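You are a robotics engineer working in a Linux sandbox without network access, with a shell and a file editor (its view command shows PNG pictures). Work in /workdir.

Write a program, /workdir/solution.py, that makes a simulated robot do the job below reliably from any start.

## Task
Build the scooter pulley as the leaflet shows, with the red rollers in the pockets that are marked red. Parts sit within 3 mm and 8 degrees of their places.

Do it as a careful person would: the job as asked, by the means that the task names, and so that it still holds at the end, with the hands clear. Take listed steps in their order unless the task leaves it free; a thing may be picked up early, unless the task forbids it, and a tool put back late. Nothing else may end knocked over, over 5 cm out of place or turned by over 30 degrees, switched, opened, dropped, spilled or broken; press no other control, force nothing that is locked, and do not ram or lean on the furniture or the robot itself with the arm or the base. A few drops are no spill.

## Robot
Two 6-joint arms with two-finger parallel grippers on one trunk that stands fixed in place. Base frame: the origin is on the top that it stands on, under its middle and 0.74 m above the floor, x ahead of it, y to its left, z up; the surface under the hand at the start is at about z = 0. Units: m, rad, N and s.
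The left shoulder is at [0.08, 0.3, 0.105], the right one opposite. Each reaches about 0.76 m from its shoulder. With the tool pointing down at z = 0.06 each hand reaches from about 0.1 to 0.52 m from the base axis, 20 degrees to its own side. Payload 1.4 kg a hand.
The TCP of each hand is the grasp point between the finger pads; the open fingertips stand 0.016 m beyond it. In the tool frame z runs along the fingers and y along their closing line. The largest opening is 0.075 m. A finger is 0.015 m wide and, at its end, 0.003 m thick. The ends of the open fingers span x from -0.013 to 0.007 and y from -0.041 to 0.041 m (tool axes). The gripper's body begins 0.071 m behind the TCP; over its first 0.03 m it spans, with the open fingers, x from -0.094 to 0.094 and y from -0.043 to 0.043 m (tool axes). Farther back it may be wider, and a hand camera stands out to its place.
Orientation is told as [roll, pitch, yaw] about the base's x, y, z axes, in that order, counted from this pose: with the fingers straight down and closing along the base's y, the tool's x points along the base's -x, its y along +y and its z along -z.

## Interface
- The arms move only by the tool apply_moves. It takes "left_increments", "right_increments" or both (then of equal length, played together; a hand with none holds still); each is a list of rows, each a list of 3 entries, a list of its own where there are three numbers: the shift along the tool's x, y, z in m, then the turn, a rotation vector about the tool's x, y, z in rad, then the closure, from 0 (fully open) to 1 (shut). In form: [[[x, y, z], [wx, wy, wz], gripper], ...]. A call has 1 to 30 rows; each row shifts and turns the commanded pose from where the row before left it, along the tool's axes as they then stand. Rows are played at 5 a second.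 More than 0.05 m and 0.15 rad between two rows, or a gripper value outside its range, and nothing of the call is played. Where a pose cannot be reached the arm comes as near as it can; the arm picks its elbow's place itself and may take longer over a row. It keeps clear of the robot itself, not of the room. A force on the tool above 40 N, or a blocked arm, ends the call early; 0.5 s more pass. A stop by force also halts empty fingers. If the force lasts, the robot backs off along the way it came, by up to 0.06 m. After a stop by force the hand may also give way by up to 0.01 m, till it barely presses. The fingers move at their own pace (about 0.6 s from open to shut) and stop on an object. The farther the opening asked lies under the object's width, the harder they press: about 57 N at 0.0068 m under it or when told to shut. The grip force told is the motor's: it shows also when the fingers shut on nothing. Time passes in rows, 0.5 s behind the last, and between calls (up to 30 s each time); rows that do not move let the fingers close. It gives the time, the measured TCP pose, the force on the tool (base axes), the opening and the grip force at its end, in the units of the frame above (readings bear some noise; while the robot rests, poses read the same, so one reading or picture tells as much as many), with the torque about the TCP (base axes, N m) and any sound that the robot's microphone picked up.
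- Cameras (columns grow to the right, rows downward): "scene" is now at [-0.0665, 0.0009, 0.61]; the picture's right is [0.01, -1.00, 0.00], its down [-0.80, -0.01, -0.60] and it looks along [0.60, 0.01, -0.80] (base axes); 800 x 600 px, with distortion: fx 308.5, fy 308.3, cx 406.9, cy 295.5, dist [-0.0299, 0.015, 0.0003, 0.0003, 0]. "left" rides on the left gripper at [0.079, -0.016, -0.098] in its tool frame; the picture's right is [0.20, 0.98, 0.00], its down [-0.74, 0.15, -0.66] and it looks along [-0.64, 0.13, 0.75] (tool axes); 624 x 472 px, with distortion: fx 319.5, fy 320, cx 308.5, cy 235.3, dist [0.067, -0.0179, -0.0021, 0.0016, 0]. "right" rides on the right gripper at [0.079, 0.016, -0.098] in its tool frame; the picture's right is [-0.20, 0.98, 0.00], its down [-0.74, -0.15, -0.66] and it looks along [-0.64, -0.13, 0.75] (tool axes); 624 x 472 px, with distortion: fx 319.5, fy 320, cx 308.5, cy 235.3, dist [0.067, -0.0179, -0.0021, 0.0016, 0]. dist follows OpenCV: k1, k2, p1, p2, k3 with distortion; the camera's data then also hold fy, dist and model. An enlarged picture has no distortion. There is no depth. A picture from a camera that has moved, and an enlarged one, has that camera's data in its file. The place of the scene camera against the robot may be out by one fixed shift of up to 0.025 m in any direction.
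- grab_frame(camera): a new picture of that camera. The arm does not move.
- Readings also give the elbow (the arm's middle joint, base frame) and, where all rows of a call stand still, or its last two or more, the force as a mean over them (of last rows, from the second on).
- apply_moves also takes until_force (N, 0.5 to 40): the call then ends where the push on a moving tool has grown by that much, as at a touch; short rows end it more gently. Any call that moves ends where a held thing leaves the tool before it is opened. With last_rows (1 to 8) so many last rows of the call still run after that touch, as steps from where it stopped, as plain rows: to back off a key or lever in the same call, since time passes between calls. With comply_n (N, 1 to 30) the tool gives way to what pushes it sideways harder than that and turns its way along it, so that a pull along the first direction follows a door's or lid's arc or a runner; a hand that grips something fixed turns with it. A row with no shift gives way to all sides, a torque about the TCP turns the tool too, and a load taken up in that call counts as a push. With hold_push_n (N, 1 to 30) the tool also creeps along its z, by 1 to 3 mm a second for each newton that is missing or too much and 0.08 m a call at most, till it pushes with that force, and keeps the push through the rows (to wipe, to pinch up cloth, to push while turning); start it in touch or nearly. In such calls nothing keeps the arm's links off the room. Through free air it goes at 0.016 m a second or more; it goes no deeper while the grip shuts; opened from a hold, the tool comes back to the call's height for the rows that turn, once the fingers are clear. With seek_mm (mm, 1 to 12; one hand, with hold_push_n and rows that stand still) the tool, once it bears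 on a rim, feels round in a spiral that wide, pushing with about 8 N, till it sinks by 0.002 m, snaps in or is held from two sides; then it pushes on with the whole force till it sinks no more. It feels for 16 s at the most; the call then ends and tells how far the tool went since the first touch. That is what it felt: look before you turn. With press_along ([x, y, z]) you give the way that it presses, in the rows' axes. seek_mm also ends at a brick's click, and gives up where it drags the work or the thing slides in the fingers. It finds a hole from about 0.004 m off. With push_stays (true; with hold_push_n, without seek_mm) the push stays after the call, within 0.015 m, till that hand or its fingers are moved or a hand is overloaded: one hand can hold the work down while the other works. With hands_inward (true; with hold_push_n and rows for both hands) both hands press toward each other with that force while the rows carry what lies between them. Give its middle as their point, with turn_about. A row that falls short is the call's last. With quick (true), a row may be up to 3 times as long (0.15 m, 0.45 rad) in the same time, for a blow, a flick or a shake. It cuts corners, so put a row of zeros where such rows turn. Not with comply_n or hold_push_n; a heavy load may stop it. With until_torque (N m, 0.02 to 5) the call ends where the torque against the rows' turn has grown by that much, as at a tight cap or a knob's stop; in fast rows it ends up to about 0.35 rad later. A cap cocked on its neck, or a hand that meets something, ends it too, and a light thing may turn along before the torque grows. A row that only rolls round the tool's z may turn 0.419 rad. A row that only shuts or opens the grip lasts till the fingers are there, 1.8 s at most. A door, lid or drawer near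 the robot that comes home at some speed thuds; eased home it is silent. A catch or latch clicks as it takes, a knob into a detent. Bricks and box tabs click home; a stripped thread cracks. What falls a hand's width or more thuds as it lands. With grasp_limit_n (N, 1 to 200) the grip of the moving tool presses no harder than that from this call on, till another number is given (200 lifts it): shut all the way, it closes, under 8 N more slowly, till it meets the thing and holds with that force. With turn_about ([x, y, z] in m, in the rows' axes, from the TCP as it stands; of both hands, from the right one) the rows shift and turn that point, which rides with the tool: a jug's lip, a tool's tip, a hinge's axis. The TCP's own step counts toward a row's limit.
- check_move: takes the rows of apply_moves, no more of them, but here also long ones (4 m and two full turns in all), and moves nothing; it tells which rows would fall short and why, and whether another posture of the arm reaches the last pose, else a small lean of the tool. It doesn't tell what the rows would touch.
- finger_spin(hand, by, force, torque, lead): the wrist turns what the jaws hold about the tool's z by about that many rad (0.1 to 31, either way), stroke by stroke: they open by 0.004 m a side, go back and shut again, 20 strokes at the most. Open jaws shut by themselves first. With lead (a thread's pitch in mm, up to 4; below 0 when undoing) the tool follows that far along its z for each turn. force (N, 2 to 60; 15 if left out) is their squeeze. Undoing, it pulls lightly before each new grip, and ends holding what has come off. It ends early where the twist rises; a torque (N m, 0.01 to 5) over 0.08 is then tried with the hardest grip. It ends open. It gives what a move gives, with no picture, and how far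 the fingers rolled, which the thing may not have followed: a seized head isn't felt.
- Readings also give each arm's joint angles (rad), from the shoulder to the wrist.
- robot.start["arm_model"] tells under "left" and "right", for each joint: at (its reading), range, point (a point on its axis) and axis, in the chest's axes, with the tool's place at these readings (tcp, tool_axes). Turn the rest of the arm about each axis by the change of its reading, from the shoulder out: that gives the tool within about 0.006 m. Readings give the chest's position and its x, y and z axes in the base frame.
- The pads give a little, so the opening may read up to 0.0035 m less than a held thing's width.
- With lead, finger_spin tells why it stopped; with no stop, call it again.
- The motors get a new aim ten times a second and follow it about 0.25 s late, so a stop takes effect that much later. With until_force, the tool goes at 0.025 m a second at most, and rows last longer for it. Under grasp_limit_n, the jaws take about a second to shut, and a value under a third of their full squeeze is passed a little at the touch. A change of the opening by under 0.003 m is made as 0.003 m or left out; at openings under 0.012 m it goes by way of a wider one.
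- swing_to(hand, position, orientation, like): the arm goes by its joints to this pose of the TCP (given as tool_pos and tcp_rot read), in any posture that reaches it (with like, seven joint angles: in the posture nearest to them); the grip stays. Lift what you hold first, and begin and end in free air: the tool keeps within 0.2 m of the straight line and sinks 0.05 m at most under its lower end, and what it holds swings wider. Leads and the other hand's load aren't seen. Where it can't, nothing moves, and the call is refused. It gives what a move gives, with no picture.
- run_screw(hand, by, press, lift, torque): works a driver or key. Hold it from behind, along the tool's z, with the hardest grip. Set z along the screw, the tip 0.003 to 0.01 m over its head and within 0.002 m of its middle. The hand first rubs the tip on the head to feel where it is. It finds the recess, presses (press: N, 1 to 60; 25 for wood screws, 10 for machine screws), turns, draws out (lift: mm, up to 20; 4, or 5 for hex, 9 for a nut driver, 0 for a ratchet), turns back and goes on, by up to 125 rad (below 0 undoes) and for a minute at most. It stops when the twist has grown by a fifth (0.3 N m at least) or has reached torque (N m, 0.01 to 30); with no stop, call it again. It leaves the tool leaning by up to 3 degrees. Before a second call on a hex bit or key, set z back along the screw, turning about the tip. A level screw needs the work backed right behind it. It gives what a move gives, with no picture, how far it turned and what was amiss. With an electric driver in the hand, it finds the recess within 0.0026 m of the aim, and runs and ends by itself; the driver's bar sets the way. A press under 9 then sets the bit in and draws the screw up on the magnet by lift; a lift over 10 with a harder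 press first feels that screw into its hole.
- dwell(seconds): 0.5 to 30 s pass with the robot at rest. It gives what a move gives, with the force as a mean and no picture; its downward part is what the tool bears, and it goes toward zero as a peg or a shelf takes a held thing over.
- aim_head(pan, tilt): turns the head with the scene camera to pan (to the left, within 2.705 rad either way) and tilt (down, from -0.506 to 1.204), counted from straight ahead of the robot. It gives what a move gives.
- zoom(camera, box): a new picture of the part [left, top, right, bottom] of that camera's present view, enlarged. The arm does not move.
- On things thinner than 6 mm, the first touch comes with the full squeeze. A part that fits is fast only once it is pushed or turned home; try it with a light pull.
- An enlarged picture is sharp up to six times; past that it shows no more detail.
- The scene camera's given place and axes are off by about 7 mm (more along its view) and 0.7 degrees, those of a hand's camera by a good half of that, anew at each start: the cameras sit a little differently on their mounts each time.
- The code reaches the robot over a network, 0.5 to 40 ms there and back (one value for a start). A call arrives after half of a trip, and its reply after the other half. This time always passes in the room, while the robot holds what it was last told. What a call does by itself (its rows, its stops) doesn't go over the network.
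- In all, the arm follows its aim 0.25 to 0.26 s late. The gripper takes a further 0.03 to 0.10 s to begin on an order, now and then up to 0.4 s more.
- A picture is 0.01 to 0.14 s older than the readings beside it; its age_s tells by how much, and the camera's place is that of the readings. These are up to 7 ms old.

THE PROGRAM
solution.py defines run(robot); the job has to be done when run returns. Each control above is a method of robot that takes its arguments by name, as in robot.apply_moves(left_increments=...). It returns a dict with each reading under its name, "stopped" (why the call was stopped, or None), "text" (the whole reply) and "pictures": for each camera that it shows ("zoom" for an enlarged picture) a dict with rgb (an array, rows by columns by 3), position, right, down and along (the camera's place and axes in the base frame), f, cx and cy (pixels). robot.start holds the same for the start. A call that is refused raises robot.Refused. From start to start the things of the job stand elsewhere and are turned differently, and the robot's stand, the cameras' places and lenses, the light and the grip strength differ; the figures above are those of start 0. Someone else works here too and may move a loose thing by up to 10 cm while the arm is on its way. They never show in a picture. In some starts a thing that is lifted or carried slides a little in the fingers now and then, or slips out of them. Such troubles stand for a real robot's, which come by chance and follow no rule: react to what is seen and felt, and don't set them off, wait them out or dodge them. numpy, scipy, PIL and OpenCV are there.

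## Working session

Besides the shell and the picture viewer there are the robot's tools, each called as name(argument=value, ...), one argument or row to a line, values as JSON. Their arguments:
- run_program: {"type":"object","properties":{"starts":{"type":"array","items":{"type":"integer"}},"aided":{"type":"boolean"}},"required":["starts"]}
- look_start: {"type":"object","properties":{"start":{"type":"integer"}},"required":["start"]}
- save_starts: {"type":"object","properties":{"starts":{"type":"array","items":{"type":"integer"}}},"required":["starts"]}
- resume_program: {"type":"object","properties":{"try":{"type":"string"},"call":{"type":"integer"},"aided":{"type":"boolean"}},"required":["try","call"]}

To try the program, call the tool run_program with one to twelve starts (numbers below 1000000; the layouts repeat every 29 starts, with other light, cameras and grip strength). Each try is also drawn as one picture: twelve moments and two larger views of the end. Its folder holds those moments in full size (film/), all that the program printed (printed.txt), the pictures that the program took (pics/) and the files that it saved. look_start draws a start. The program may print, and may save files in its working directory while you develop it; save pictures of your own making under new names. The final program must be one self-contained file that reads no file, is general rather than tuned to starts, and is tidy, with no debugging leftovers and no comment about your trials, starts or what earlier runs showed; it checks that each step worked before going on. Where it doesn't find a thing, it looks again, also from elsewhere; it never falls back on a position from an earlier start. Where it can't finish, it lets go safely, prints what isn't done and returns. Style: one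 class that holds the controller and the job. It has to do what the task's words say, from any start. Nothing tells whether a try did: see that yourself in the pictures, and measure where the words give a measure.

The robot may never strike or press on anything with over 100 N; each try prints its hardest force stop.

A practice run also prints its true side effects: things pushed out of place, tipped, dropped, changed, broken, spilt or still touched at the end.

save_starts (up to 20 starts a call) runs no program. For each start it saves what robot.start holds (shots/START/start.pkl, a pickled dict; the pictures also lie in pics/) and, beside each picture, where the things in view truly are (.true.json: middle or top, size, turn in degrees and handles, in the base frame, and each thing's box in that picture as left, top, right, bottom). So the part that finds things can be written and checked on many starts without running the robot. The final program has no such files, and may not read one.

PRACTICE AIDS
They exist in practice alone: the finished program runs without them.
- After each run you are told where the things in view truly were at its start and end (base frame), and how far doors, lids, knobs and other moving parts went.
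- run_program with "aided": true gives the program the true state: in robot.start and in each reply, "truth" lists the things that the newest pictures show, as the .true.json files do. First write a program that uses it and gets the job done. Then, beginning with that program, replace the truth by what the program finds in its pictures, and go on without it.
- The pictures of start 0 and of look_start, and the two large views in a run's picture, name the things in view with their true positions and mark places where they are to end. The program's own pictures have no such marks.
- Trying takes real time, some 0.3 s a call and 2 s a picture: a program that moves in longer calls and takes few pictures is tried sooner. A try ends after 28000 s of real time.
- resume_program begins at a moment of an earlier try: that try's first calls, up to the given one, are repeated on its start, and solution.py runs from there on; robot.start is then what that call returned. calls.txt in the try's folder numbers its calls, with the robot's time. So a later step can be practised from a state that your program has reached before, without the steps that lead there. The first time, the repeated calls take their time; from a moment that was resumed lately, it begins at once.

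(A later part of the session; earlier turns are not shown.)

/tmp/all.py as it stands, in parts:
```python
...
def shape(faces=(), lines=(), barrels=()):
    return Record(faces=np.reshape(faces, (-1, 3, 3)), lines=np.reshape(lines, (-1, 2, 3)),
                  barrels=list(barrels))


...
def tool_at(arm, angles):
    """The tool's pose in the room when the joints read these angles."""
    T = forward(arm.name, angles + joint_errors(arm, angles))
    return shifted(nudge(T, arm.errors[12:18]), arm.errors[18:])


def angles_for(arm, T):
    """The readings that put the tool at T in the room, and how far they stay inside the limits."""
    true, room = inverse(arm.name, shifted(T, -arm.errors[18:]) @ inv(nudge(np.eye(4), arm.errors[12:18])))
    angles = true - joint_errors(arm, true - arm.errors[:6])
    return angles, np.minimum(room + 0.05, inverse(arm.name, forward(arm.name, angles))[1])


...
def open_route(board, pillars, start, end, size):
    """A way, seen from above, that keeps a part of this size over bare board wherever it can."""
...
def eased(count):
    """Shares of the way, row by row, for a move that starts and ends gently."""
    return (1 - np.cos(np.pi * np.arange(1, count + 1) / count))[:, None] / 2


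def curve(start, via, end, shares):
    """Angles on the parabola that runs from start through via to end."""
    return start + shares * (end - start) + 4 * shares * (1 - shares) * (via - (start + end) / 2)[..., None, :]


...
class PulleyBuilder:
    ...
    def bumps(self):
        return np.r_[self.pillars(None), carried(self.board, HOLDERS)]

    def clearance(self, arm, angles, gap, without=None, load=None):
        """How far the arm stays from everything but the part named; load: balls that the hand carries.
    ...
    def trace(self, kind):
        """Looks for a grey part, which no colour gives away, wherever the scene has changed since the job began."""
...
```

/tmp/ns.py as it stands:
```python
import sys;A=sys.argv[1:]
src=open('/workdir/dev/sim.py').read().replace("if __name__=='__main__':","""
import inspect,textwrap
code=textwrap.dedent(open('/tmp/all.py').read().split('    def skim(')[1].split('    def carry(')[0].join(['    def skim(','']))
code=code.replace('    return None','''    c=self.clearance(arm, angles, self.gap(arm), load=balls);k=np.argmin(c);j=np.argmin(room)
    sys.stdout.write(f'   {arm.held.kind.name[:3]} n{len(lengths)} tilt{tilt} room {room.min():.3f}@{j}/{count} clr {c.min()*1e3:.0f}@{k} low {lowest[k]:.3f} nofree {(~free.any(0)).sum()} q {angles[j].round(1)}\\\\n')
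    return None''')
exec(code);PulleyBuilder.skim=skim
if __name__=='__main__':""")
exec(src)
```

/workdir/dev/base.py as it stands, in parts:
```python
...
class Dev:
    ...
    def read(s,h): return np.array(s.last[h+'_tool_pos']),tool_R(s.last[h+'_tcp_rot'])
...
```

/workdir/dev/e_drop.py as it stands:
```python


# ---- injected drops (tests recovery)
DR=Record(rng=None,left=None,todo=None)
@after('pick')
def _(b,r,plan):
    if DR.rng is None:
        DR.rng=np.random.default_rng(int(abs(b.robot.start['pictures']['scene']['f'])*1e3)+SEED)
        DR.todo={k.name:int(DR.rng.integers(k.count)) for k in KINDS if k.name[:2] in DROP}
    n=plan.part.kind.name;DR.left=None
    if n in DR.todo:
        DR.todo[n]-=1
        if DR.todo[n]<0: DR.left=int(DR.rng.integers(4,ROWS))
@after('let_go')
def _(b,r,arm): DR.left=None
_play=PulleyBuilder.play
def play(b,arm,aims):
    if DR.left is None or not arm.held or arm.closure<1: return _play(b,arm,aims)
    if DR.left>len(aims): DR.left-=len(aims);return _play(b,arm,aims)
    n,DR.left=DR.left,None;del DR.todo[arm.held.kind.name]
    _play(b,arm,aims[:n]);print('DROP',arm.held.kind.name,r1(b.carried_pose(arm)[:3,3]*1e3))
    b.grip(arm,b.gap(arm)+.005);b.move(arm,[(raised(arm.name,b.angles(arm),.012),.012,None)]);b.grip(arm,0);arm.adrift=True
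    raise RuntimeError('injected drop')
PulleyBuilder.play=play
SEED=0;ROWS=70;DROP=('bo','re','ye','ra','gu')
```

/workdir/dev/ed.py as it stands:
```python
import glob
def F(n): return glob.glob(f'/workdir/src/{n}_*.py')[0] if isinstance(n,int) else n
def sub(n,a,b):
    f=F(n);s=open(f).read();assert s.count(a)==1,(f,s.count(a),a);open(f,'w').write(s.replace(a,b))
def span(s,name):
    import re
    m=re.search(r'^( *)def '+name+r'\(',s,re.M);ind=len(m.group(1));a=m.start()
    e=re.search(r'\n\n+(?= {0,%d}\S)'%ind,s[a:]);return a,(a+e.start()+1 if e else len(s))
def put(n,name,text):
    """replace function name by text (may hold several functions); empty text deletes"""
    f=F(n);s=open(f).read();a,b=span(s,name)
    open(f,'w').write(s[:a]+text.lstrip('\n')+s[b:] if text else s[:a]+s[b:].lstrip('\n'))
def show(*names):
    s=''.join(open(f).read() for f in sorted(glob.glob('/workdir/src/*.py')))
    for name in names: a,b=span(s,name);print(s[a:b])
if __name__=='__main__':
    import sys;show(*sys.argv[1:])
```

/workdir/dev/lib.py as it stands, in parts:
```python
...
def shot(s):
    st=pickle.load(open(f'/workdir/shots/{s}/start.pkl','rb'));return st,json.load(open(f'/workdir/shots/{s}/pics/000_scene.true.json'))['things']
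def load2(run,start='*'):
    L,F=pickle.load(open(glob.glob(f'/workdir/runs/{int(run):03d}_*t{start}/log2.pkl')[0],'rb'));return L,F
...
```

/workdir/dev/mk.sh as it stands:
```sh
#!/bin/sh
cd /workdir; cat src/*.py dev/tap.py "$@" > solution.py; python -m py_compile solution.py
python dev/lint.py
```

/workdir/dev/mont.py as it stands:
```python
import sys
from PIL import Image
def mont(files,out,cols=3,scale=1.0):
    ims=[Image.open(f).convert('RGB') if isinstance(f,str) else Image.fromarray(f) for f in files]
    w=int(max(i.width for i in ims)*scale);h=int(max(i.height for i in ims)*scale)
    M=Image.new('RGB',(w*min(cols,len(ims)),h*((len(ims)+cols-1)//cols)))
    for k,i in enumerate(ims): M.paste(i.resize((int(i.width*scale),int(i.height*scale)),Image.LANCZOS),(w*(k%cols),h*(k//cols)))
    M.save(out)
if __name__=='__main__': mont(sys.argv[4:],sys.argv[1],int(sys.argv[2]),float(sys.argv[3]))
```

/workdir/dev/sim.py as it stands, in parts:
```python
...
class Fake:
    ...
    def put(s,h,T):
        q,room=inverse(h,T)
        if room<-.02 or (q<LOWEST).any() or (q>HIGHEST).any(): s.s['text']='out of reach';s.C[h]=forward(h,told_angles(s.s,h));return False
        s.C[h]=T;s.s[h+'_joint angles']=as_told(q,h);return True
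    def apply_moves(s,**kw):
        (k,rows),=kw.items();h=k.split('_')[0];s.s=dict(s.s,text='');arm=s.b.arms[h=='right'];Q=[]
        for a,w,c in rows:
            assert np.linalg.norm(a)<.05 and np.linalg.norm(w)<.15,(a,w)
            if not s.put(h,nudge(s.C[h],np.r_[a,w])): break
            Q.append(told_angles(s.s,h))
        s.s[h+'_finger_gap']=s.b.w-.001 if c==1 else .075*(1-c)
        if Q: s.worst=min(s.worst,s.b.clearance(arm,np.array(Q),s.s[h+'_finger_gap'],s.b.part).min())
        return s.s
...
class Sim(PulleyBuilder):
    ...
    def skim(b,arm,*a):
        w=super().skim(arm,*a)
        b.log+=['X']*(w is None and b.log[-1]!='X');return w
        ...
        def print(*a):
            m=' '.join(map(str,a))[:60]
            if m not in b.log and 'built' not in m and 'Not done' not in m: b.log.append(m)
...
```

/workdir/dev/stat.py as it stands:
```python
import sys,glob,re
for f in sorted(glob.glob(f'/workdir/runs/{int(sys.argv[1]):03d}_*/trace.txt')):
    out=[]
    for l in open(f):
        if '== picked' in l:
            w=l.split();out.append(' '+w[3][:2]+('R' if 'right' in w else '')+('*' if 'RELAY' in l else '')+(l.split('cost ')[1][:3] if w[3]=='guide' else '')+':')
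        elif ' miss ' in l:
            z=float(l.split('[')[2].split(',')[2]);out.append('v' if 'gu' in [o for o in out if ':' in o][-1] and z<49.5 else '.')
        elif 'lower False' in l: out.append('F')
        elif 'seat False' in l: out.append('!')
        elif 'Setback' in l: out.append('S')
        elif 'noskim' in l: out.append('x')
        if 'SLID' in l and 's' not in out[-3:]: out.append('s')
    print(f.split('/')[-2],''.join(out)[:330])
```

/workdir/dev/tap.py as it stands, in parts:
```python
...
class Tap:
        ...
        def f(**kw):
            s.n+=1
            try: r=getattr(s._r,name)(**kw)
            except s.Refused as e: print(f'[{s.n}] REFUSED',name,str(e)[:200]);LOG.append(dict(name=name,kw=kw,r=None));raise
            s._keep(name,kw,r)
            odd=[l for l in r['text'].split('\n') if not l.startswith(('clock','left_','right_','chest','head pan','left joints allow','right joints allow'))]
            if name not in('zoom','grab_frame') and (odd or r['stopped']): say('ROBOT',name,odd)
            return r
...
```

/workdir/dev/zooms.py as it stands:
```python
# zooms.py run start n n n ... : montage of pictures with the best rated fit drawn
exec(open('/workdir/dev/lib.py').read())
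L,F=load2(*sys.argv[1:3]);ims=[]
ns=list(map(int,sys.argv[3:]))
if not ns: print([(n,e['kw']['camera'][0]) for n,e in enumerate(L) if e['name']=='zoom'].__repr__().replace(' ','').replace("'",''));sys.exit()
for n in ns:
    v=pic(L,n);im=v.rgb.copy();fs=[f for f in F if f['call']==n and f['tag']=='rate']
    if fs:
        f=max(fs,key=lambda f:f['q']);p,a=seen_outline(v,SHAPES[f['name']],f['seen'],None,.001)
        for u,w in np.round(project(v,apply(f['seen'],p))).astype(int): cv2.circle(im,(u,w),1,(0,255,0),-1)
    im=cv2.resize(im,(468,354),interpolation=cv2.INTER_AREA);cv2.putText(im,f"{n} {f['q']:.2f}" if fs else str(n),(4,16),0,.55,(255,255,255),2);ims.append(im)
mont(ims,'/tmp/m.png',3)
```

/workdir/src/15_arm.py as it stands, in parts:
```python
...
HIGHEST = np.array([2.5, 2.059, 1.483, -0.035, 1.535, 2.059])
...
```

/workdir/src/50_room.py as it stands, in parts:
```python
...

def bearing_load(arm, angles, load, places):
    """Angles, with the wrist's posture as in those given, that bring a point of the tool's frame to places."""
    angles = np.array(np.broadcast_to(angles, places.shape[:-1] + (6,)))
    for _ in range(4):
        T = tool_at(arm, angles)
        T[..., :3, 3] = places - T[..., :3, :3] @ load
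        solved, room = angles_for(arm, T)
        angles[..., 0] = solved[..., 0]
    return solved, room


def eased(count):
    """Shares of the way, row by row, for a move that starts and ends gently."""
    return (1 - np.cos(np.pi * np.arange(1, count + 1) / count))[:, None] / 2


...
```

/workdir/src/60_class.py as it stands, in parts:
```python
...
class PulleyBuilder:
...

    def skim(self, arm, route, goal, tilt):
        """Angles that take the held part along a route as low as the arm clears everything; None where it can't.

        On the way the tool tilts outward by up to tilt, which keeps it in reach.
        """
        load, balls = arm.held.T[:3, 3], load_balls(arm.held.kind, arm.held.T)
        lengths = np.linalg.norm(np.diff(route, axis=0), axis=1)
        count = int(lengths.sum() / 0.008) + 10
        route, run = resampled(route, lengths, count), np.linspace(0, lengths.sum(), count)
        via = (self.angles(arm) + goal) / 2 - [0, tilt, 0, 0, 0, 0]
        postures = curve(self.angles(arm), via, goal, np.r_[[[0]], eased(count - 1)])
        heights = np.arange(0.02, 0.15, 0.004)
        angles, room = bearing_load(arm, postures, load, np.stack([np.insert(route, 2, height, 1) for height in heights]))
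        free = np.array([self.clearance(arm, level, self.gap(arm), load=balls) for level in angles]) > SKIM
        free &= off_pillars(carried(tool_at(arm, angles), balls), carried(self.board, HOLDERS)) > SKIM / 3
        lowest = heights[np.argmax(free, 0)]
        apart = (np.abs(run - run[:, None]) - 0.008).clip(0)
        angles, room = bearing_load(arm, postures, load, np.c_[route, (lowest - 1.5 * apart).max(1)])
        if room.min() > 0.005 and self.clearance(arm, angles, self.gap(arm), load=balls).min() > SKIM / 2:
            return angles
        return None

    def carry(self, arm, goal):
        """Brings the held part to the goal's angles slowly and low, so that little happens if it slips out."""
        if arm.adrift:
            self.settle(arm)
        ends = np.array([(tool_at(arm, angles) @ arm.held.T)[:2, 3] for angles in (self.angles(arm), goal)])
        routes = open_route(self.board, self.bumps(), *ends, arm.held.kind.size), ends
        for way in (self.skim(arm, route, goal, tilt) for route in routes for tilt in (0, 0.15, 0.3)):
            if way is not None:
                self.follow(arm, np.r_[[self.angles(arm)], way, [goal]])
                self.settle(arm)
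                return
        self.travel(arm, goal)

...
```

```bash
cd /workdir && sed -n 1,70p src/15_arm.py | grep -n -A28 "^def inverse"; grep -n "^LOWEST\|^HIGHEST" src/15_arm.py; PYTHONPATH=dev python - <<'E'
from ed import *
put(50,'bearing_load','''
def bearing_load(arm, angles, load, places):
    """Angles that bring a point of the tool's frame to places.

    The wrist's posture is as in the angles given, but tilted outward where the reach asks for that.
    """
    angles = np.array(np.broadcast_to(angles, places.shape[:-1] + (6,)))
    for _ in range(10):
        T = tool_at(arm, angles)
        T[..., :3, 3] = places - T[..., :3, :3] @ load
        solved, room = angles_for(arm, T)
        angles[..., 0] = solved[..., 0]
        angles[..., 1] -= 0.4 * (solved[..., 3] - HIGHEST[3] + 0.04).clip(0)
    return solved, room
''')
sub(60,'''    def skim(self, arm, route, goal, tilt):
        """Angles that take the held part along a route as low as the arm clears everything; None where it can't.

        On the way the tool tilts outward by up to tilt, which keeps it in reach.
        """''','''    def skim(self, arm, route, goal):
        """Angles that take the held part along a route as low as the arm clears everything; None where it can't."""''')
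sub(60,'''        via = (self.angles(arm) + goal) / 2 - [0, tilt, 0, 0, 0, 0]
        postures = curve(self.angles(arm), via, goal, np.r_[[[0]], eased(count - 1)])
''','''        postures = self.angles(arm) + np.r_[[[0]], eased(count - 1)] * (goal - self.angles(arm))
''')
sub(60,'''        routes = open_route(self.board, self.bumps(), *ends, arm.held.kind.size), ends
        for way in (self.skim(arm, route, goal, tilt) for route in routes for tilt in (0, 0.15, 0.3)):
            if way''','''        for route in open_route(self.board, self.bumps(), *ends, arm.held.kind.size), ends:
            way = self.skim(arm, route, goal)
            if way''')
sub('dev/sim.py',"""        if Q: s.worst=min(s.worst,s.b.clearance(arm,np.array(Q),s.s[h+'_finger_gap'],s.b.part).min())""","""        if Q:
            c=s.b.clearance(arm,np.array(Q),s.s[h+'_finger_gap'],s.b.part);s.worst=min(s.worst,c.min())
            if c.min()<-.003: import traceback;s.b.log.append(f"HIT{c.min()*1e3:.0f}@{c.argmin()}/{len(c)}{h[0]}:"+'>'.join(f.name for f in traceback.extract_stack()[-6:-2]))""")
E
timeout 500 python /tmp/ns.py 0 1 2 7 1 | head -50
```

```text
38:def inverse(hand, T):
39-    """The angles for tool poses, and how far (rad) they stay inside the limits; below zero: out of reach."""
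40-    W = np.asarray(T) @ inv(TOOL)
41-    w = W[..., :3, 3] - LINKS[0] * [1, SIDE[hand], 1]
42-    turn = np.arctan2(w[..., 1], w[..., 0])
43-    M = axis_turns(2, -turn)[..., :3, :3] @ W[..., :3, :3]
44-    pitch = np.arctan2(M[..., 0, 2], M[..., 2, 2])
45-    lean = -np.arcsin(np.clip(M[..., 1, 2], -1, 1))
46-    roll = np.arctan2(M[..., 1, 0], M[..., 1, 1])
47-    out = np.hypot(w[..., 0], w[..., 1]) - LINKS[1, 0] - LINKS[4, 2] * np.sin(pitch)
48-    up = w[..., 2] - LINKS[4, 2] * np.cos(pitch)
49-    upper, fore = np.linalg.norm(LINKS[2:4], axis=1)
50-    cosine = (out ** 2 + up ** 2 - upper ** 2 - fore ** 2) / (2 * upper * fore)
51-    bend = np.arccos(np.clip(cosine, -1, 1))
52-    shoulder = np.arctan2(out, up) - np.arctan2(fore * np.sin(bend), upper + fore * np.cos(bend))
53-    elbow = bend - np.arctan2(LINKS[3, 0], LINKS[3, 2])
54-    angles = np.stack([turn, shoulder, elbow, pitch - shoulder - elbow, lean, roll], -1)
55-    room = np.minimum(angles - LOWEST, HIGHEST - angles).min(-1)
56-    return angles, np.minimum(room, 3 * (0.99 - cosine))
57-
58-
59-def jacobian(hand, angles):
60-    """How each joint shifts the TCP and turns the tool, in the base's axes."""
61-    frames = link_frames(hand, angles)
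62-    axes = np.array([T[:3, axis] for T, axis in zip(frames, AXES)])
63-    arms = frames[-1][:3, 3] - np.array([T[:3, 3] for T in frames[:6]])
64-    return np.c_[np.cross(axes, arms), axes].T
65-
66-
9:LOWEST = np.array([-2.5, -1.535, -1.535, -3.106, -1.535, -2.059])
10:HIGHEST = np.array([2.5, 2.059, 1.483, -0.035, 1.535, 2.059])
2 14s clr-14 HIT-14@1/30r:park_both>park>travel>move cal1 bo0.3 re0.5 re0.5 re1.2 ye0.6 ye1.1 ye1.5 ra0.9 gu0.5 gu0.7 gu*5.5 gu0.8
7 14s clr2 cal1 bo0.3 re0.4 re0.5 re1.2 ye0.5 ye0.6 ye1.2 ra0.6 gu0.7 gu0.6 gu*4.5 gu0.6Traceback (most recent call last):
  File "/tmp/ns.py", line 10, in <module>
    exec(src)
    ~~~~^^^^^
  File "<string>", line 78, in <module>
  File "/tmp/all.py", line 2083, in build
    self.assemble()
    ~~~~~~~~~~~~~^^
  File "/tmp/all.py", line 2058, in assemble
    self.advance()
    ~~~~~~~~~~~~^^
  File "/tmp/all.py", line 2015, in advance
    elif self.insert(arm, place, target):
         ~~~~~~~~~~~^^^^^^^^^^^^^^^^^^^^
  File "/tmp/all.py", line 1953, in insert
    self.carry(arm, raised(arm.name, self.over(arm, place, target, entry), 0.027 if plate else 0.014))
    ~~~~~~~~~~^^^^^^^^^^^^^^^^^^^^^^^^^^^^^^^^^^^^^^^^^^^^^^^^^^^^^^^^^^^^^^^^^^^^^^^^^^^^^^^^^^^^^^^^
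  File "/tmp/all.py", line 1357, in carry
    way = self.skim(arm, route, goal)
  File "<string>", line 58, in skim
  File "<string>", line 18, in skim
NameError: name 'tilt' is not defined
```

```bash
cd /workdir && sed -i 's/ tilt{tilt}//' /tmp/ns.py; timeout 500 python /tmp/ns.py 0 1 1 | cut -c1-600 | tail -22; python - <<'E'
exec(open('/workdir/dev/lib.py').read())
st,th=shot(1)
for t in th: c=np.array(t['centre']);print(t['name'],c,t['yaw'],[np.hypot(c[0]-.06,c[1]-y).round(3) for y in(.3,-.3)])
E
```

```text
   red n39 room -0.980@25/34 clr 10@26 low 0.096 nofree 0 q [ 0.6  1.1 -1.3 -0.1  0.2  0.5]
   red n1 room -0.030@26/28 clr 9@24 low 0.076 nofree 0 q [ 0.5  1.1 -1.3 -0.1  0.2  0.5]
1 26s clr1 cal1 boR0.5 reR1.4 reR2.4 X reR*4.5 reR*4.1 reR*4.1 reR*4.1 reR*4.1 reR*4.1 reR*4.0 Stopped: a part does not stay in its seat
red roller [0.383 0.01  0.024] -91.0 [np.float64(0.434), np.float64(0.448)]
yellow roller [0.633 0.004 0.024] -91.0 [np.float64(0.645), np.float64(0.649)]
red roller [0.328 0.011 0.024] -91.0 [np.float64(0.394), np.float64(0.411)]
yellow roller [0.688 0.002 0.024] -91.0 [np.float64(0.695), np.float64(0.697)]
red roller [0.273 0.012 0.024] -91.0 [np.float64(0.358), np.float64(0.378)]
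yellow roller [0.743 0.001 0.024] -91.0 [np.float64(0.746), np.float64(0.746)]
pulley boss [ 0.363 -0.131  0.029] -87.0 [np.float64(0.527), np.float64(0.347)]
ramp plate [ 0.74  -0.119  0.03 ] 179.0 [np.float64(0.799), np.float64(0.704)]
guide shoe [ 0.381 -0.204  0.023] -97.0 [np.float64(0.598), np.float64(0.335)]
guide shoe [ 0.622 -0.139  0.023] 145.0 [np.float64(0.713), np.float64(0.585)]
guide shoe [ 0.2   -0.093  0.023] 52.0 [np.float64(0.417), np.float64(0.25)]
leaflet [ 0.526 -0.333  0.133] 179.0 [np.float64(0.786), np.float64(0.467)]
pulley board [ 0.506 -0.079  0.015] 179.0 [np.float64(0.585), np.float64(0.498)]
pulley sheave [ 0.507 -0.059  0.037] 179.0 [np.float64(0.573), np.float64(0.508)]
```

View /workdir/shots/1/pics/000_scene.png

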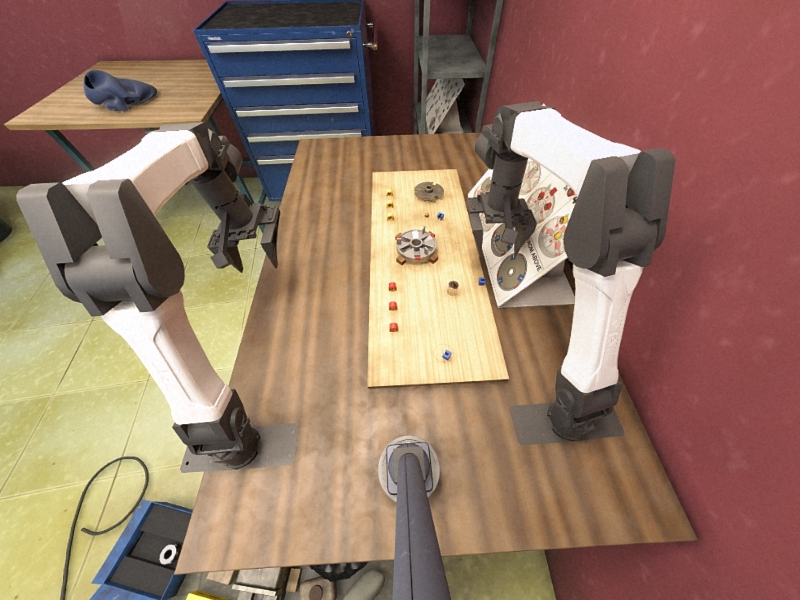

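```bash
cd /workdir && sh dev/mk.sh dev/e_drop.py
```

```text
(no output)
```

run_program(
  starts=[2,11,13,15,16,19],
  aided=true,
)

```text
start 2: the program ran to its end; ended at 891 s after 515 calls; force stops 0; side effects: none; picture: runs/022_start2/film.png
truly, at the start (base frame, m): red roller middle [0.281, 0.131, 0.024], turned -50.0 degrees; yellow roller middle [0.472, 0.293, 0.024], turned -50.0 degrees; red roller middle [0.239, 0.096, 0.024], turned -50.0 degrees; yellow roller middle [0.514, 0.329, 0.024], turned -50.0 degrees; red roller middle [0.197, 0.06, 0.024], turned -50.0 degrees; yellow roller middle [0.556, 0.364, 0.024], turned -50.0 degrees; pulley boss middle [0.386, 0.008, 0.029], turned -102.0 degrees; ramp plate middle [0.633, 0.272, 0.03], turned -140.0 degrees; guide shoe middle [0.432, 0.055, 0.023], turned -140.0 degrees; guide shoe middle [0.504, 0.069, 0.023], turned -173.0 degrees; guide shoe middle [0.274, -0.108, 0.023], turned -169.0 degrees; pulley sheave middle [0.419, 0.162, 0.037], turned -140.0 degrees; pulley board middle [0.432, 0.147, 0.015], turned -140.0 degrees; leaflet middle [0.596, -0.047, 0.133], turned -140.0 degrees
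truly, at the end (base frame, m): yellow roller middle [0.396, 0.172, 0.034], turned 158.0 degrees; yellow roller middle [0.439, 0.179, 0.034], turned 39.0 degrees; yellow roller middle [0.423, 0.138, 0.034], turned -81.0 degrees; pulley boss middle [0.419, 0.163, 0.029], turned -163.0 degrees; ramp plate middle [0.419, 0.162, 0.051], turned -141.0 degrees; guide shoe middle [0.404, 0.125, 0.049], turned -111.0 degrees; guide shoe middle [0.459, 0.169, 0.049], turned 8.0 degrees; guide shoe middle [0.394, 0.194, 0.049], turned 129.0 degrees
[45] DROP boss [1.0,1.2,56.2]
[48] Setback: injected drop
[53] Setback: the boss is not at its seat
[131] Setback: the red roller is no longer where it was seen
[147] DROP red roller [-12.7,23.8,49.4]
[150] Setback: injected drop
[237] DROP yellow roller [-25.5,1.1,40.3]
[240] Setback: injected drop
[322] DROP ramp plate [-0.7,4.4,40.6]
[325] Setback: injected drop
[405] DROP guide shoe [33.1,18.4,65.7]
[408] Setback: injected drop
[512] The pulley is built.

start 11: the program ran to its end; ended at 758 s after 428 calls; force stops 0; side effects: none; picture: runs/022_start11/film.png
truly, at the start (base frame, m): red roller middle [0.236, 0.08, 0.024], turned -43.0 degrees; yellow roller middle [0.407, 0.263, 0.024], turned -43.0 degrees; red roller middle [0.198, 0.04, 0.024], turned -43.0 degrees; yellow roller middle [0.445, 0.303, 0.024], turned -43.0 degrees; red roller middle [0.161, 0.0, 0.024], turned -43.0 degrees; yellow roller middle [0.482, 0.343, 0.024], turned -43.0 degrees; pulley boss middle [0.462, 0.024, 0.029], turned -158.0 degrees; ramp plate middle [0.57, 0.261, 0.03], turned -133.0 degrees; guide shoe middle [0.392, -0.034, 0.023], turned -143.0 degrees; guide shoe middle [0.44, 0.208, 0.023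], turned 17.0 degrees; guide shoe middle [0.214, -0.103, 0.023], turned -171.0 degrees; pulley sheave middle [0.369, 0.127, 0.037], turned -133.0 degrees; pulley board middle [0.384, 0.113, 0.015], turned -133.0 degrees; leaflet middle [0.578, -0.055, 0.133], turned -135.0 degrees
truly, at the end (base frame, m): yellow roller middle [0.387, 0.146, 0.034], turned -135.0 degrees; yellow roller middle [0.376, 0.103, 0.034], turned -74.0 degrees; yellow roller middle [0.344, 0.133, 0.034], turned 167.0 degrees; pulley boss middle [0.369, 0.127, 0.029], turned -166.0 degrees; ramp plate middle [0.369, 0.127, 0.051], turned -134.0 degrees; guide shoe middle [0.359, 0.088, 0.049], turned -105.0 degrees; guide shoe middle [0.408, 0.138, 0.049], turned 15.0 degrees; guide shoe middle [0.34, 0.155, 0.049], turned 135.0 degrees
[43] DROP boss [-75.5,-39.4,28.1]
[46] Setback: injected drop
[97] DROP red roller [-11.0,-23.1,35.5]
[100] Setback: injected drop
[182] DROP yellow roller [-71.4,-18.3,31.6]
[185] Setback: injected drop
[251] DROP ramp plate [0.9,2.3,54.2]
[254] Setback: injected drop
[382] DROP guide shoe [0.6,-41.2,44.0]
[385] Setback: injected drop
[426] The pulley is built.

start 13: the program ran to its end; ended at 1827 s after 1051 calls; force stops 0; side effects: none; picture: runs/022_start13/film.png
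truly, at the start (base frame, m): red roller middle [0.294, 0.116, 0.024], turned -48.0 degrees; yellow roller middle [0.481, 0.282, 0.024], turned -48.0 degrees; red roller middle [0.253, 0.08, 0.024], turned -48.0 degrees; yellow roller middle [0.522, 0.319, 0.024], turned -48.0 degrees; red roller middle [0.212, 0.043, 0.024], turned -48.0 degrees; yellow roller middle [0.563, 0.355, 0.024], turned -48.0 degrees; pulley boss middle [0.492, 0.009, 0.029], turned 124.0 degrees; ramp plate middle [0.643, 0.265, 0.03], turned -138.0 degrees; guide shoe middle [0.625, 0.137, 0.023], turned -125.0 degrees; guide shoe middle [0.408, -0.049, 0.023], turned -12.0 degrees; guide shoe middle [0.195, -0.058, 0.023], turned -121.0 degrees; pulley sheave middle [0.431, 0.15, 0.037], turned -138.0 degrees; pulley board middle [0.444, 0.135, 0.015], turned -138.0 degrees; leaflet middle [0.613, -0.055, 0.133], turned -138.0 degrees
truly, at the end (base frame, m): red roller middle [0.456, 0.142, 0.034], turned -18.0 degrees; yellow roller middle [0.407, 0.158, 0.034], turned 162.0 degrees; red roller middle [0.425, 0.176, 0.034], turned 102.0 degrees; yellow roller middle [0.437, 0.125, 0.034], turned -78.0 degrees; red roller middle [0.412, 0.133, 0.034], turned -138.0 degrees; yellow roller middle [0.45, 0.168, 0.034], turned -136.0 degrees; pulley boss middle [0.431, 0.15, 0.029], turned 155.0 degrees; ramp plate middle [0.477, 0.205, 0.043], turned 18.0 degrees; guide shoe middle [0.625, 0.137, 0.023], turned -125.0 degrees; guide shoe middle [0.408, -0.049, 0.023], turned -12.0 degrees; guide shoe middle [0.195, -0.058, 0.023], turned -121.0 degrees
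[48] DROP boss [0.3,1.4,40.7]
[51] Setback: injected drop
[91] Setback: the red roller is no longer where it was seen
[105] DROP red roller [-96.0,257.2,20.0]
[108] Setback: injected drop
[191] DROP yellow roller [27.2,-49.6,43.2]
[194] Setback: injected drop
[273] DROP ramp plate [31.7,-51.2,48.7]
[276] Setback: injected drop
[392] Setback: the ramp plate is out of reach
[543] Setback: no ramp plate is to be seen
[670] Setback: no ramp plate is to be seen
[789] Setback: the ramp plate is no longer where it was seen
[920] Setback: no ramp plate is to be seen
[1049] Setback: no ramp plate is to be seen
[1049] Stopped: no ramp plate is to be seen
[1049] Not done: ramp plate, guide shoe, guide shoe, guide shoe

start 15: the program ran to its end; ended at 680 s after 379 calls; force stops 0; side effects: none; picture: runs/022_start15/film.png
truly, at the start (base frame, m): red roller middle [0.25, 0.09, 0.024], turned -39.0 degrees; yellow roller middle [0.408, 0.284, 0.024], turned -39.0 degrees; red roller middle [0.216, 0.047, 0.024], turned -39.0 degrees; yellow roller middle [0.443, 0.327, 0.024], turned -39.0 degrees; red roller middle [0.181, 0.005, 0.024], turned -39.0 degrees; yellow roller middle [0.477, 0.369, 0.024], turned -39.0 degrees; pulley boss middle [0.393, -0.071, 0.029], turned 138.0 degrees; ramp plate middle [0.571, 0.293, 0.03], turned -129.0 degrees; guide shoe middle [0.273, 0.0, 0.023], turned -92.0 degrees; guide shoe middle [0.463, 0.095, 0.023], turned 125.0 degrees; guide shoe middle [0.14, -0.065, 0.023], turned -127.0 degrees; pulley sheave middle [0.38, 0.146, 0.037], turned -129.0 degrees; pulley board middle [0.395, 0.133, 0.015], turned -129.0 degrees; leaflet middle [0.593, -0.027, 0.133], turned -129.0 degrees
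truly, at the end (base frame, m): yellow roller middle [0.355, 0.15, 0.034], turned 168.0 degrees; yellow roller middle [0.389, 0.122, 0.034], turned -70.0 degrees; yellow roller middle [0.396, 0.165, 0.034], turned 49.0 degrees; pulley boss middle [0.38, 0.145, 0.029], turned 148.0 degrees; ramp plate middle [0.38, 0.145, 0.051], turned 109.0 degrees; guide shoe middle [0.372, 0.106, 0.049], turned -100.0 degrees; guide shoe middle [0.349, 0.172, 0.049], turned 138.0 degrees; guide shoe middle [0.419, 0.159, 0.049], turned 20.0 degrees
[42] DROP boss [1.2,1.8,45.7]
[45] Setback: injected drop
[87] DROP red roller [-13.5,24.1,31.8]
[90] Setback: injected drop
[156] DROP yellow roller [111.5,-109.3,17.8]
[159] Setback: injected drop
[219] DROP ramp plate [76.7,-110.3,13.2]
[222] Setback: injected drop
[268] DROP guide shoe [-69.8,78.7,22.8]
[271] Setback: injected drop
[376] The pulley is built.

start 16: the program ran to its end; ended at 781 s after 444 calls; force stops 0; side effects: none; picture: runs/022_start16/film.png
truly, at the start (base frame, m): red roller middle [0.441, -0.322, 0.024], turned 48.0 degrees; yellow roller middle [0.254, -0.156, 0.024], turned 48.0 degrees; red roller middle [0.482, -0.358, 0.024], turned 48.0 degrees; yellow roller middle [0.213, -0.119, 0.024], turned 48.0 degrees; red roller middle [0.523, -0.395, 0.024], turned 48.0 degrees; yellow roller middle [0.172, -0.082, 0.024], turned 48.0 degrees; pulley boss middle [0.585, -0.247, 0.029], turned 105.0 degrees; ramp plate middle [0.252, 0.008, 0.03], turned -42.0 degrees; guide shoe middle [0.402, -0.097, 0.023], turned 54.0 degrees; guide shoe middle [0.509, -0.096, 0.023], turned -111.0 degrees; guide shoe middle [0.629, -0.367, 0.023], turned 150.0 degrees; pulley sheave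 middle [0.391, -0.19, 0.037], turned -42.0 degrees; pulley board middle [0.404, -0.175, 0.015], turned -42.0 degrees; leaflet middle [0.561, 0.03, 0.133], turned -43.0 degrees
truly, at the end (base frame, m): pulley boss middle [0.391, -0.19, 0.029], turned 15.0 degrees; ramp plate middle [0.391, -0.19, 0.051], turned -43.0 degrees; guide shoe middle [0.379, -0.152, 0.049], turned 107.0 degrees; guide shoe middle [0.364, -0.22, 0.049], turned -132.0 degrees; guide shoe middle [0.431, -0.199, 0.049], turned -12.0 degrees
[40] DROP boss [-9.3,-40.0,68.8]
[43] Setback: injected drop
[139] DROP red roller [-13.8,23.3,47.3]
[142] Setback: injected drop
[147] Setback: the red roller is not at its seat
[202] Setback: the yellow roller is no longer where it was seen
[240] DROP yellow roller [-28.2,0.3,32.4]
[243] Setback: injected drop
[283] DROP ramp plate [43.2,88.4,41.5]
[286] Setback: injected drop
[381] DROP guide shoe [69.6,-38.3,19.2]
[384] Setback: injected drop
[442] The pulley is built.

start 19: the program ran to its end; ended at 1663 s after 1037 calls; force stops 0; side effects: none; picture: runs/022_start19/film.png
truly, at the start (base frame, m): red roller middle [0.226, 0.151, 0.024], turned 6.0 degrees; yellow roller middle [0.2, 0.4, 0.024], turned 6.0 degrees; red roller middle [0.231, 0.097, 0.024], turned 6.0 degrees; yellow roller middle [0.195, 0.455, 0.024], turned 6.0 degrees; red roller middle [0.237, 0.042, 0.024], turned 6.0 degrees; yellow roller middle [0.189, 0.509, 0.024], turned 6.0 degrees; pulley boss middle [0.425, 0.23, 0.029], turned 2.0 degrees; ramp plate middle [0.309, 0.522, 0.03], turned -84.0 degrees; guide shoe middle [0.344, 0.382, 0.023], turned 17.0 degrees; guide shoe middle [0.375, 0.115, 0.023], turned -81.0 degrees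; guide shoe middle [0.372, 0.058, 0.023], turned -38.0 degrees; pulley sheave middle [0.278, 0.282, 0.037], turned -84.0 degrees; pulley board middle [0.298, 0.284, 0.015], turned -84.0 degrees
truly, at the end (base frame, m): red roller middle [0.281, 0.257, 0.034], turned -84.0 degrees; yellow roller middle [0.257, 0.267, 0.034], turned -146.0 degrees; red roller middle [0.255, 0.293, 0.034], turned 156.0 degrees; yellow roller middle [0.302, 0.27, 0.034], turned -25.0 degrees; red roller middle [0.299, 0.296, 0.034], turned 33.0 degrees; yellow roller middle [0.276, 0.308, 0.034], turned -86.0 degrees; pulley boss middle [0.278, 0.282, 0.029], turned 2.0 degrees; ramp plate middle [0.309, 0.522, 0.03], turned -84.0 degrees; guide shoe middle [0.344, 0.382, 0.023], turned 17.0 degrees; guide shoe middle [0.375, 0.115, 0.023], turned -81.0 degrees; guide shoe middle [0.372, 0.058, 0.023], turned -38.0 degrees; pulley sheave middle [0.278, 0.282, 0.037], turned -86.0 degrees; pulley board middle [0.298, 0.284, 0.015], turned -84.0 degrees
[329] Setback: the ramp plate is out of reach
[467] Setback: no ramp plate is to be seen
[605] Setback: no ramp plate is to be seen
[743] Setback: no ramp plate is to be seen
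[881] Setback: no ramp plate is to be seen
[893] Setback: the ramp plate is no longer where it was seen
[1034] Setback: no ramp plate is to be seen
[1034] Stopped: no ramp plate is to be seen
[1034] Not done: ramp plate, guide shoe, guide shoe, guide shoe
```

```bash
cd /workdir && python dev/stat.py 22; grep -v "miss\|lower\|seat True\|sight" runs/022_start19/trace.txt | cut -c1-130 | sed -n 1,42p; python dev/zooms.py 22 19 | tr ')' '\n' | grep s | tr -d '\n' | cut -c1-400
```

```text
022_start11  bo:S bo:.... re:..S re:... re:... ye:... ye:S ye:... ye:.... ra:.S! ra:......... gu0.4:..v gu0.5:..vvv gu0.5:..vS! gu3.9:...v
022_start13  bo:.S re:...S re:S re:.... re:.... ye:... ye:S ye:.... ye*: ye:... ra:SSSSSSS
022_start15  bo:.S re:... re:.S re:.... ye:... ye:S ye:... ye:... ra:S ra:.... gu0.7:S gu0.6:...vs gu0.6:..vvvv gu0.9:..v
022_start16  boR:S boR*: boR:.... reR:.... reR:.SS reR:... reR:...S yeR:... yeR:.S yeR:.... raR:S raR:.. guR0.6:..vs guR1.1:...vv guR*7.6:S guR*4.6: guR0.7:..vvvv
022_start19  bo:... re:... re:... re:... ye:... ye:... ye:...SSSSSSS
022_start2  bo:.SS bo*: bo:.... re:......S re:.S re:... ye:... ye:... ye:..S! ye*: ye*: ye:... ra:.S! ra:..... gu0.1:..v gu0.5:.S! gu*3.8: gu0.3:..vv gu*5.3: gu0.7:...vvv
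[11] survey red0.79 red0.72 red0.68 yel0.58 gui0.71 gui0.60 gui0.53 bos0.66
[35] == picked boss left  cost 0.35 gap 23.1 at [-5.2,0.0,18.9] t 72.3
[53] == picked red roller left  cost 0.57 gap 13.2 at [-4.4,-0.0,14.1] t 98.2
[72] == picked red roller left  cost 0.52 gap 13.2 at [-3.0,0.0,14.3] t 127.1
[90] == picked red roller left  cost 0.75 gap 13.2 at [-3.7,0.0,14.1] t 153.4
[110] survey yel0.58 gui0.71 gui0.60 gui0.53
[125] search yel0.58[7.8,139.9,7.5]/90
[131] == picked yellow roller left  cost 0.32 gap 13.2 at [-4.0,0.0,14.9] t 210.6
[151] survey gui0.70 gui0.61 gui0.53
[169] search yel0.82[36.5,192.6,7.6]/90 yel0.78[64.9,241.3,7.6]/90
[175] == picked yellow roller left  cost 0.61 gap 13.2 at [-3.6,0.0,13.8] t 272.0
[194] == picked yellow roller left  cost 0.53 gap 13.2 at [-3.2,-0.0,14.5] t 301.2
[215] survey gui0.70 gui0.61 gui0.52
[326] search ram0.71[192.8,-121.2,-16.5]/0
[329] Setback: the ramp plate is out of reach
[336] survey gui0.70 gui0.60 gui0.53
[467] Setback: no ramp plate is to be seen
[474] survey gui0.71 gui0.60 gui0.53
[605] Setback: no ramp plate is to be seen
[612] survey gui0.70 gui0.60 gui0.53
[743] Setback: no ramp plate is to be seen
[750] survey gui0.70 gui0.60 gui0.53
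[881] Setback: no ramp plate is to be seen
[888] survey ram0.47 gui0.60 gui0.52
[893] Setback: the ramp plate is no longer where it was seen
[900] survey gui0.70 gui0.59 gui0.53
[1034] Setback: no ramp plate is to be seen
[1034] Stopped: no ramp plate is to be seen
[1034] Not done: ramp plate, guide shoe, guide shoe, guide shoe
[(1,s,(2,s,(3,s,(9,s,(10,s,(11,s,(108,s,(109,s,(110,s,(111,s,(112,s,(113,s,(114,s,(115,s,(116,s,(117,s,(118,s,(119,s,(120,s,(121,s,(149,s,(150,s,(151,s,(152,s,(153,s,(154,s,(155,s,(156,s,(157,s,(158,s,(159,s,(160,s,(161,s,(162,s,(213,s,(214,s,(215,s,(217,s,(218,s,(334,s,(335,s,(336,s,(338,s,(339,s,(472,s,(473,s,(474,s,(476,s,(477,s,(610,s,(611,s,(612,s,(614,s,(615,s,(748,s,(749,s,(750,s,(752,s,(75
```

```bash
cd /workdir && python dev/zooms.py 22 19 | tr ')' '\n' | tr -d '(,' | awk '{n=$1+0} n>215&&n<330{printf "%s ",$1}'; python dev/zooms.py 22 19 0 216 213 224 228 232 236 326 329
```

```text
217s 218s 222l 225l 228l 231l 234l 237l 240l 243l 246l 249l 252l 255l 258l 261l 264l 267l 270l 273l 276l 279l 282l 290r 294r 298r 302r 306r 310r 314r 320l 323l 326l 329l Traceback (most recent call last):
  File "/workdir/dev/zooms.py", line 7, in <module>
    v=pic(L,n);im=v.rgb.copy();fs=[f for f in F if f['call']==n and f['tag']=='rate']
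  File "<string>", line 71, in pic
IndexError: list index out of range
```

```bash
cd /workdir && python dev/zooms.py 22 19 0 216 213 225 228 231 234 237 326
```

```text
(no output)
```

View /tmp/m.png

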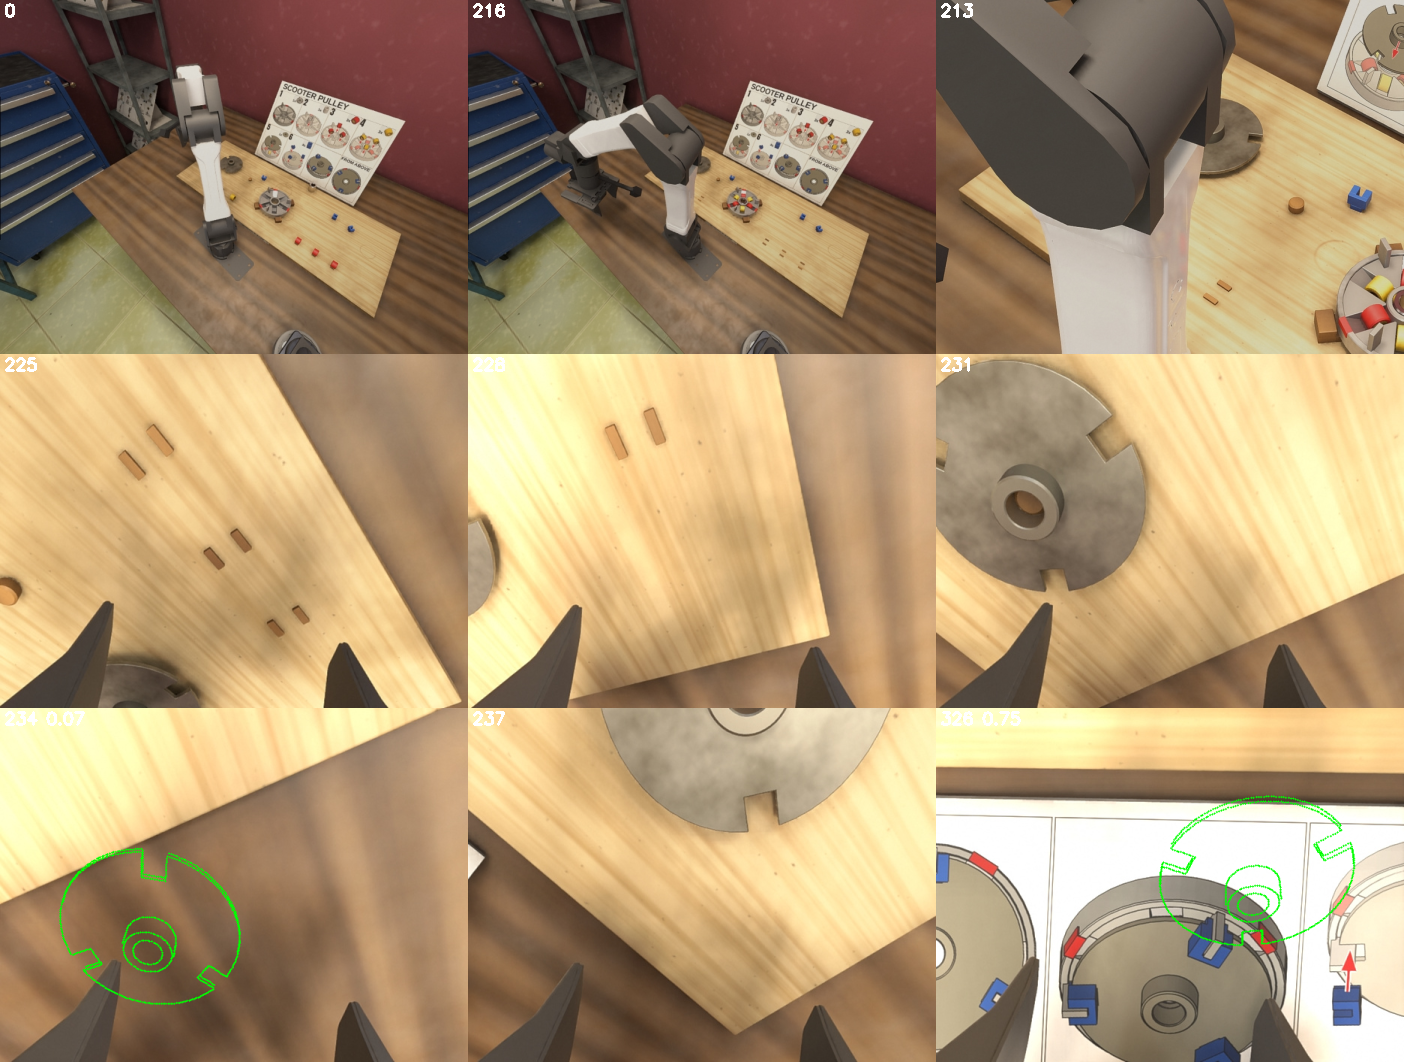

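```bash
cd /workdir && grep -v "miss\|lower\|seat True" runs/022_start13/trace.txt | awk -F'[][]' '$2>=270' | cut -c1-130 | head -12; python dev/zooms.py 22 13 | tr ')' '\n' | tr -d '(,' | awk '{n=$1+0} n>275&&n<310{printf "%s ",$1}'; python - <<'E'
exec(open('/workdir/dev/lib.py').read())
L,F=load2(22,13)
print([t for n in range(280,300) for t in L[n]['r'].get('truth',[]) if 'plate' in t['name']][-1])
E
```

```text
[271] == picked ramp plate left  cost 2.07 gap 25.0 at [-11.0,-0.0,22.4] t 481.8
[273] DROP ramp plate [31.7,-51.2,48.7]
[276] Setback: injected drop
[287] survey gui0.69 gui0.66 gui0.66
[392] search ram0.45[-426.9,9.9,-1.0]/25
[392] Setback: the ramp plate is out of reach
[398] survey gui0.69 gui0.68 gui0.65
[543] Setback: no ramp plate is to be seen
[548] survey gui0.68 gui0.68 gui0.67
[670] Setback: no ramp plate is to be seen
[676] survey gui0.69 gui0.67 gui0.65
[782] search ram0.58[-434.5,28.2,3.7]/25
285s 286s 287s 289s 290s 291s 292s 296l 299l 302l 305l 308l {'name': 'ramp plate', 'centre': [0.477, 0.205, 0.043], 'size': [0.092, 0.092, 0.015], 'yaw': 18.0, 'tilt': 28, 'foot_top_z': [0.008, 0.079]}
```

```bash
cd /workdir && python dev/zooms.py 22 13 289 290 291 292 296 782
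```

```text
(no output)
```

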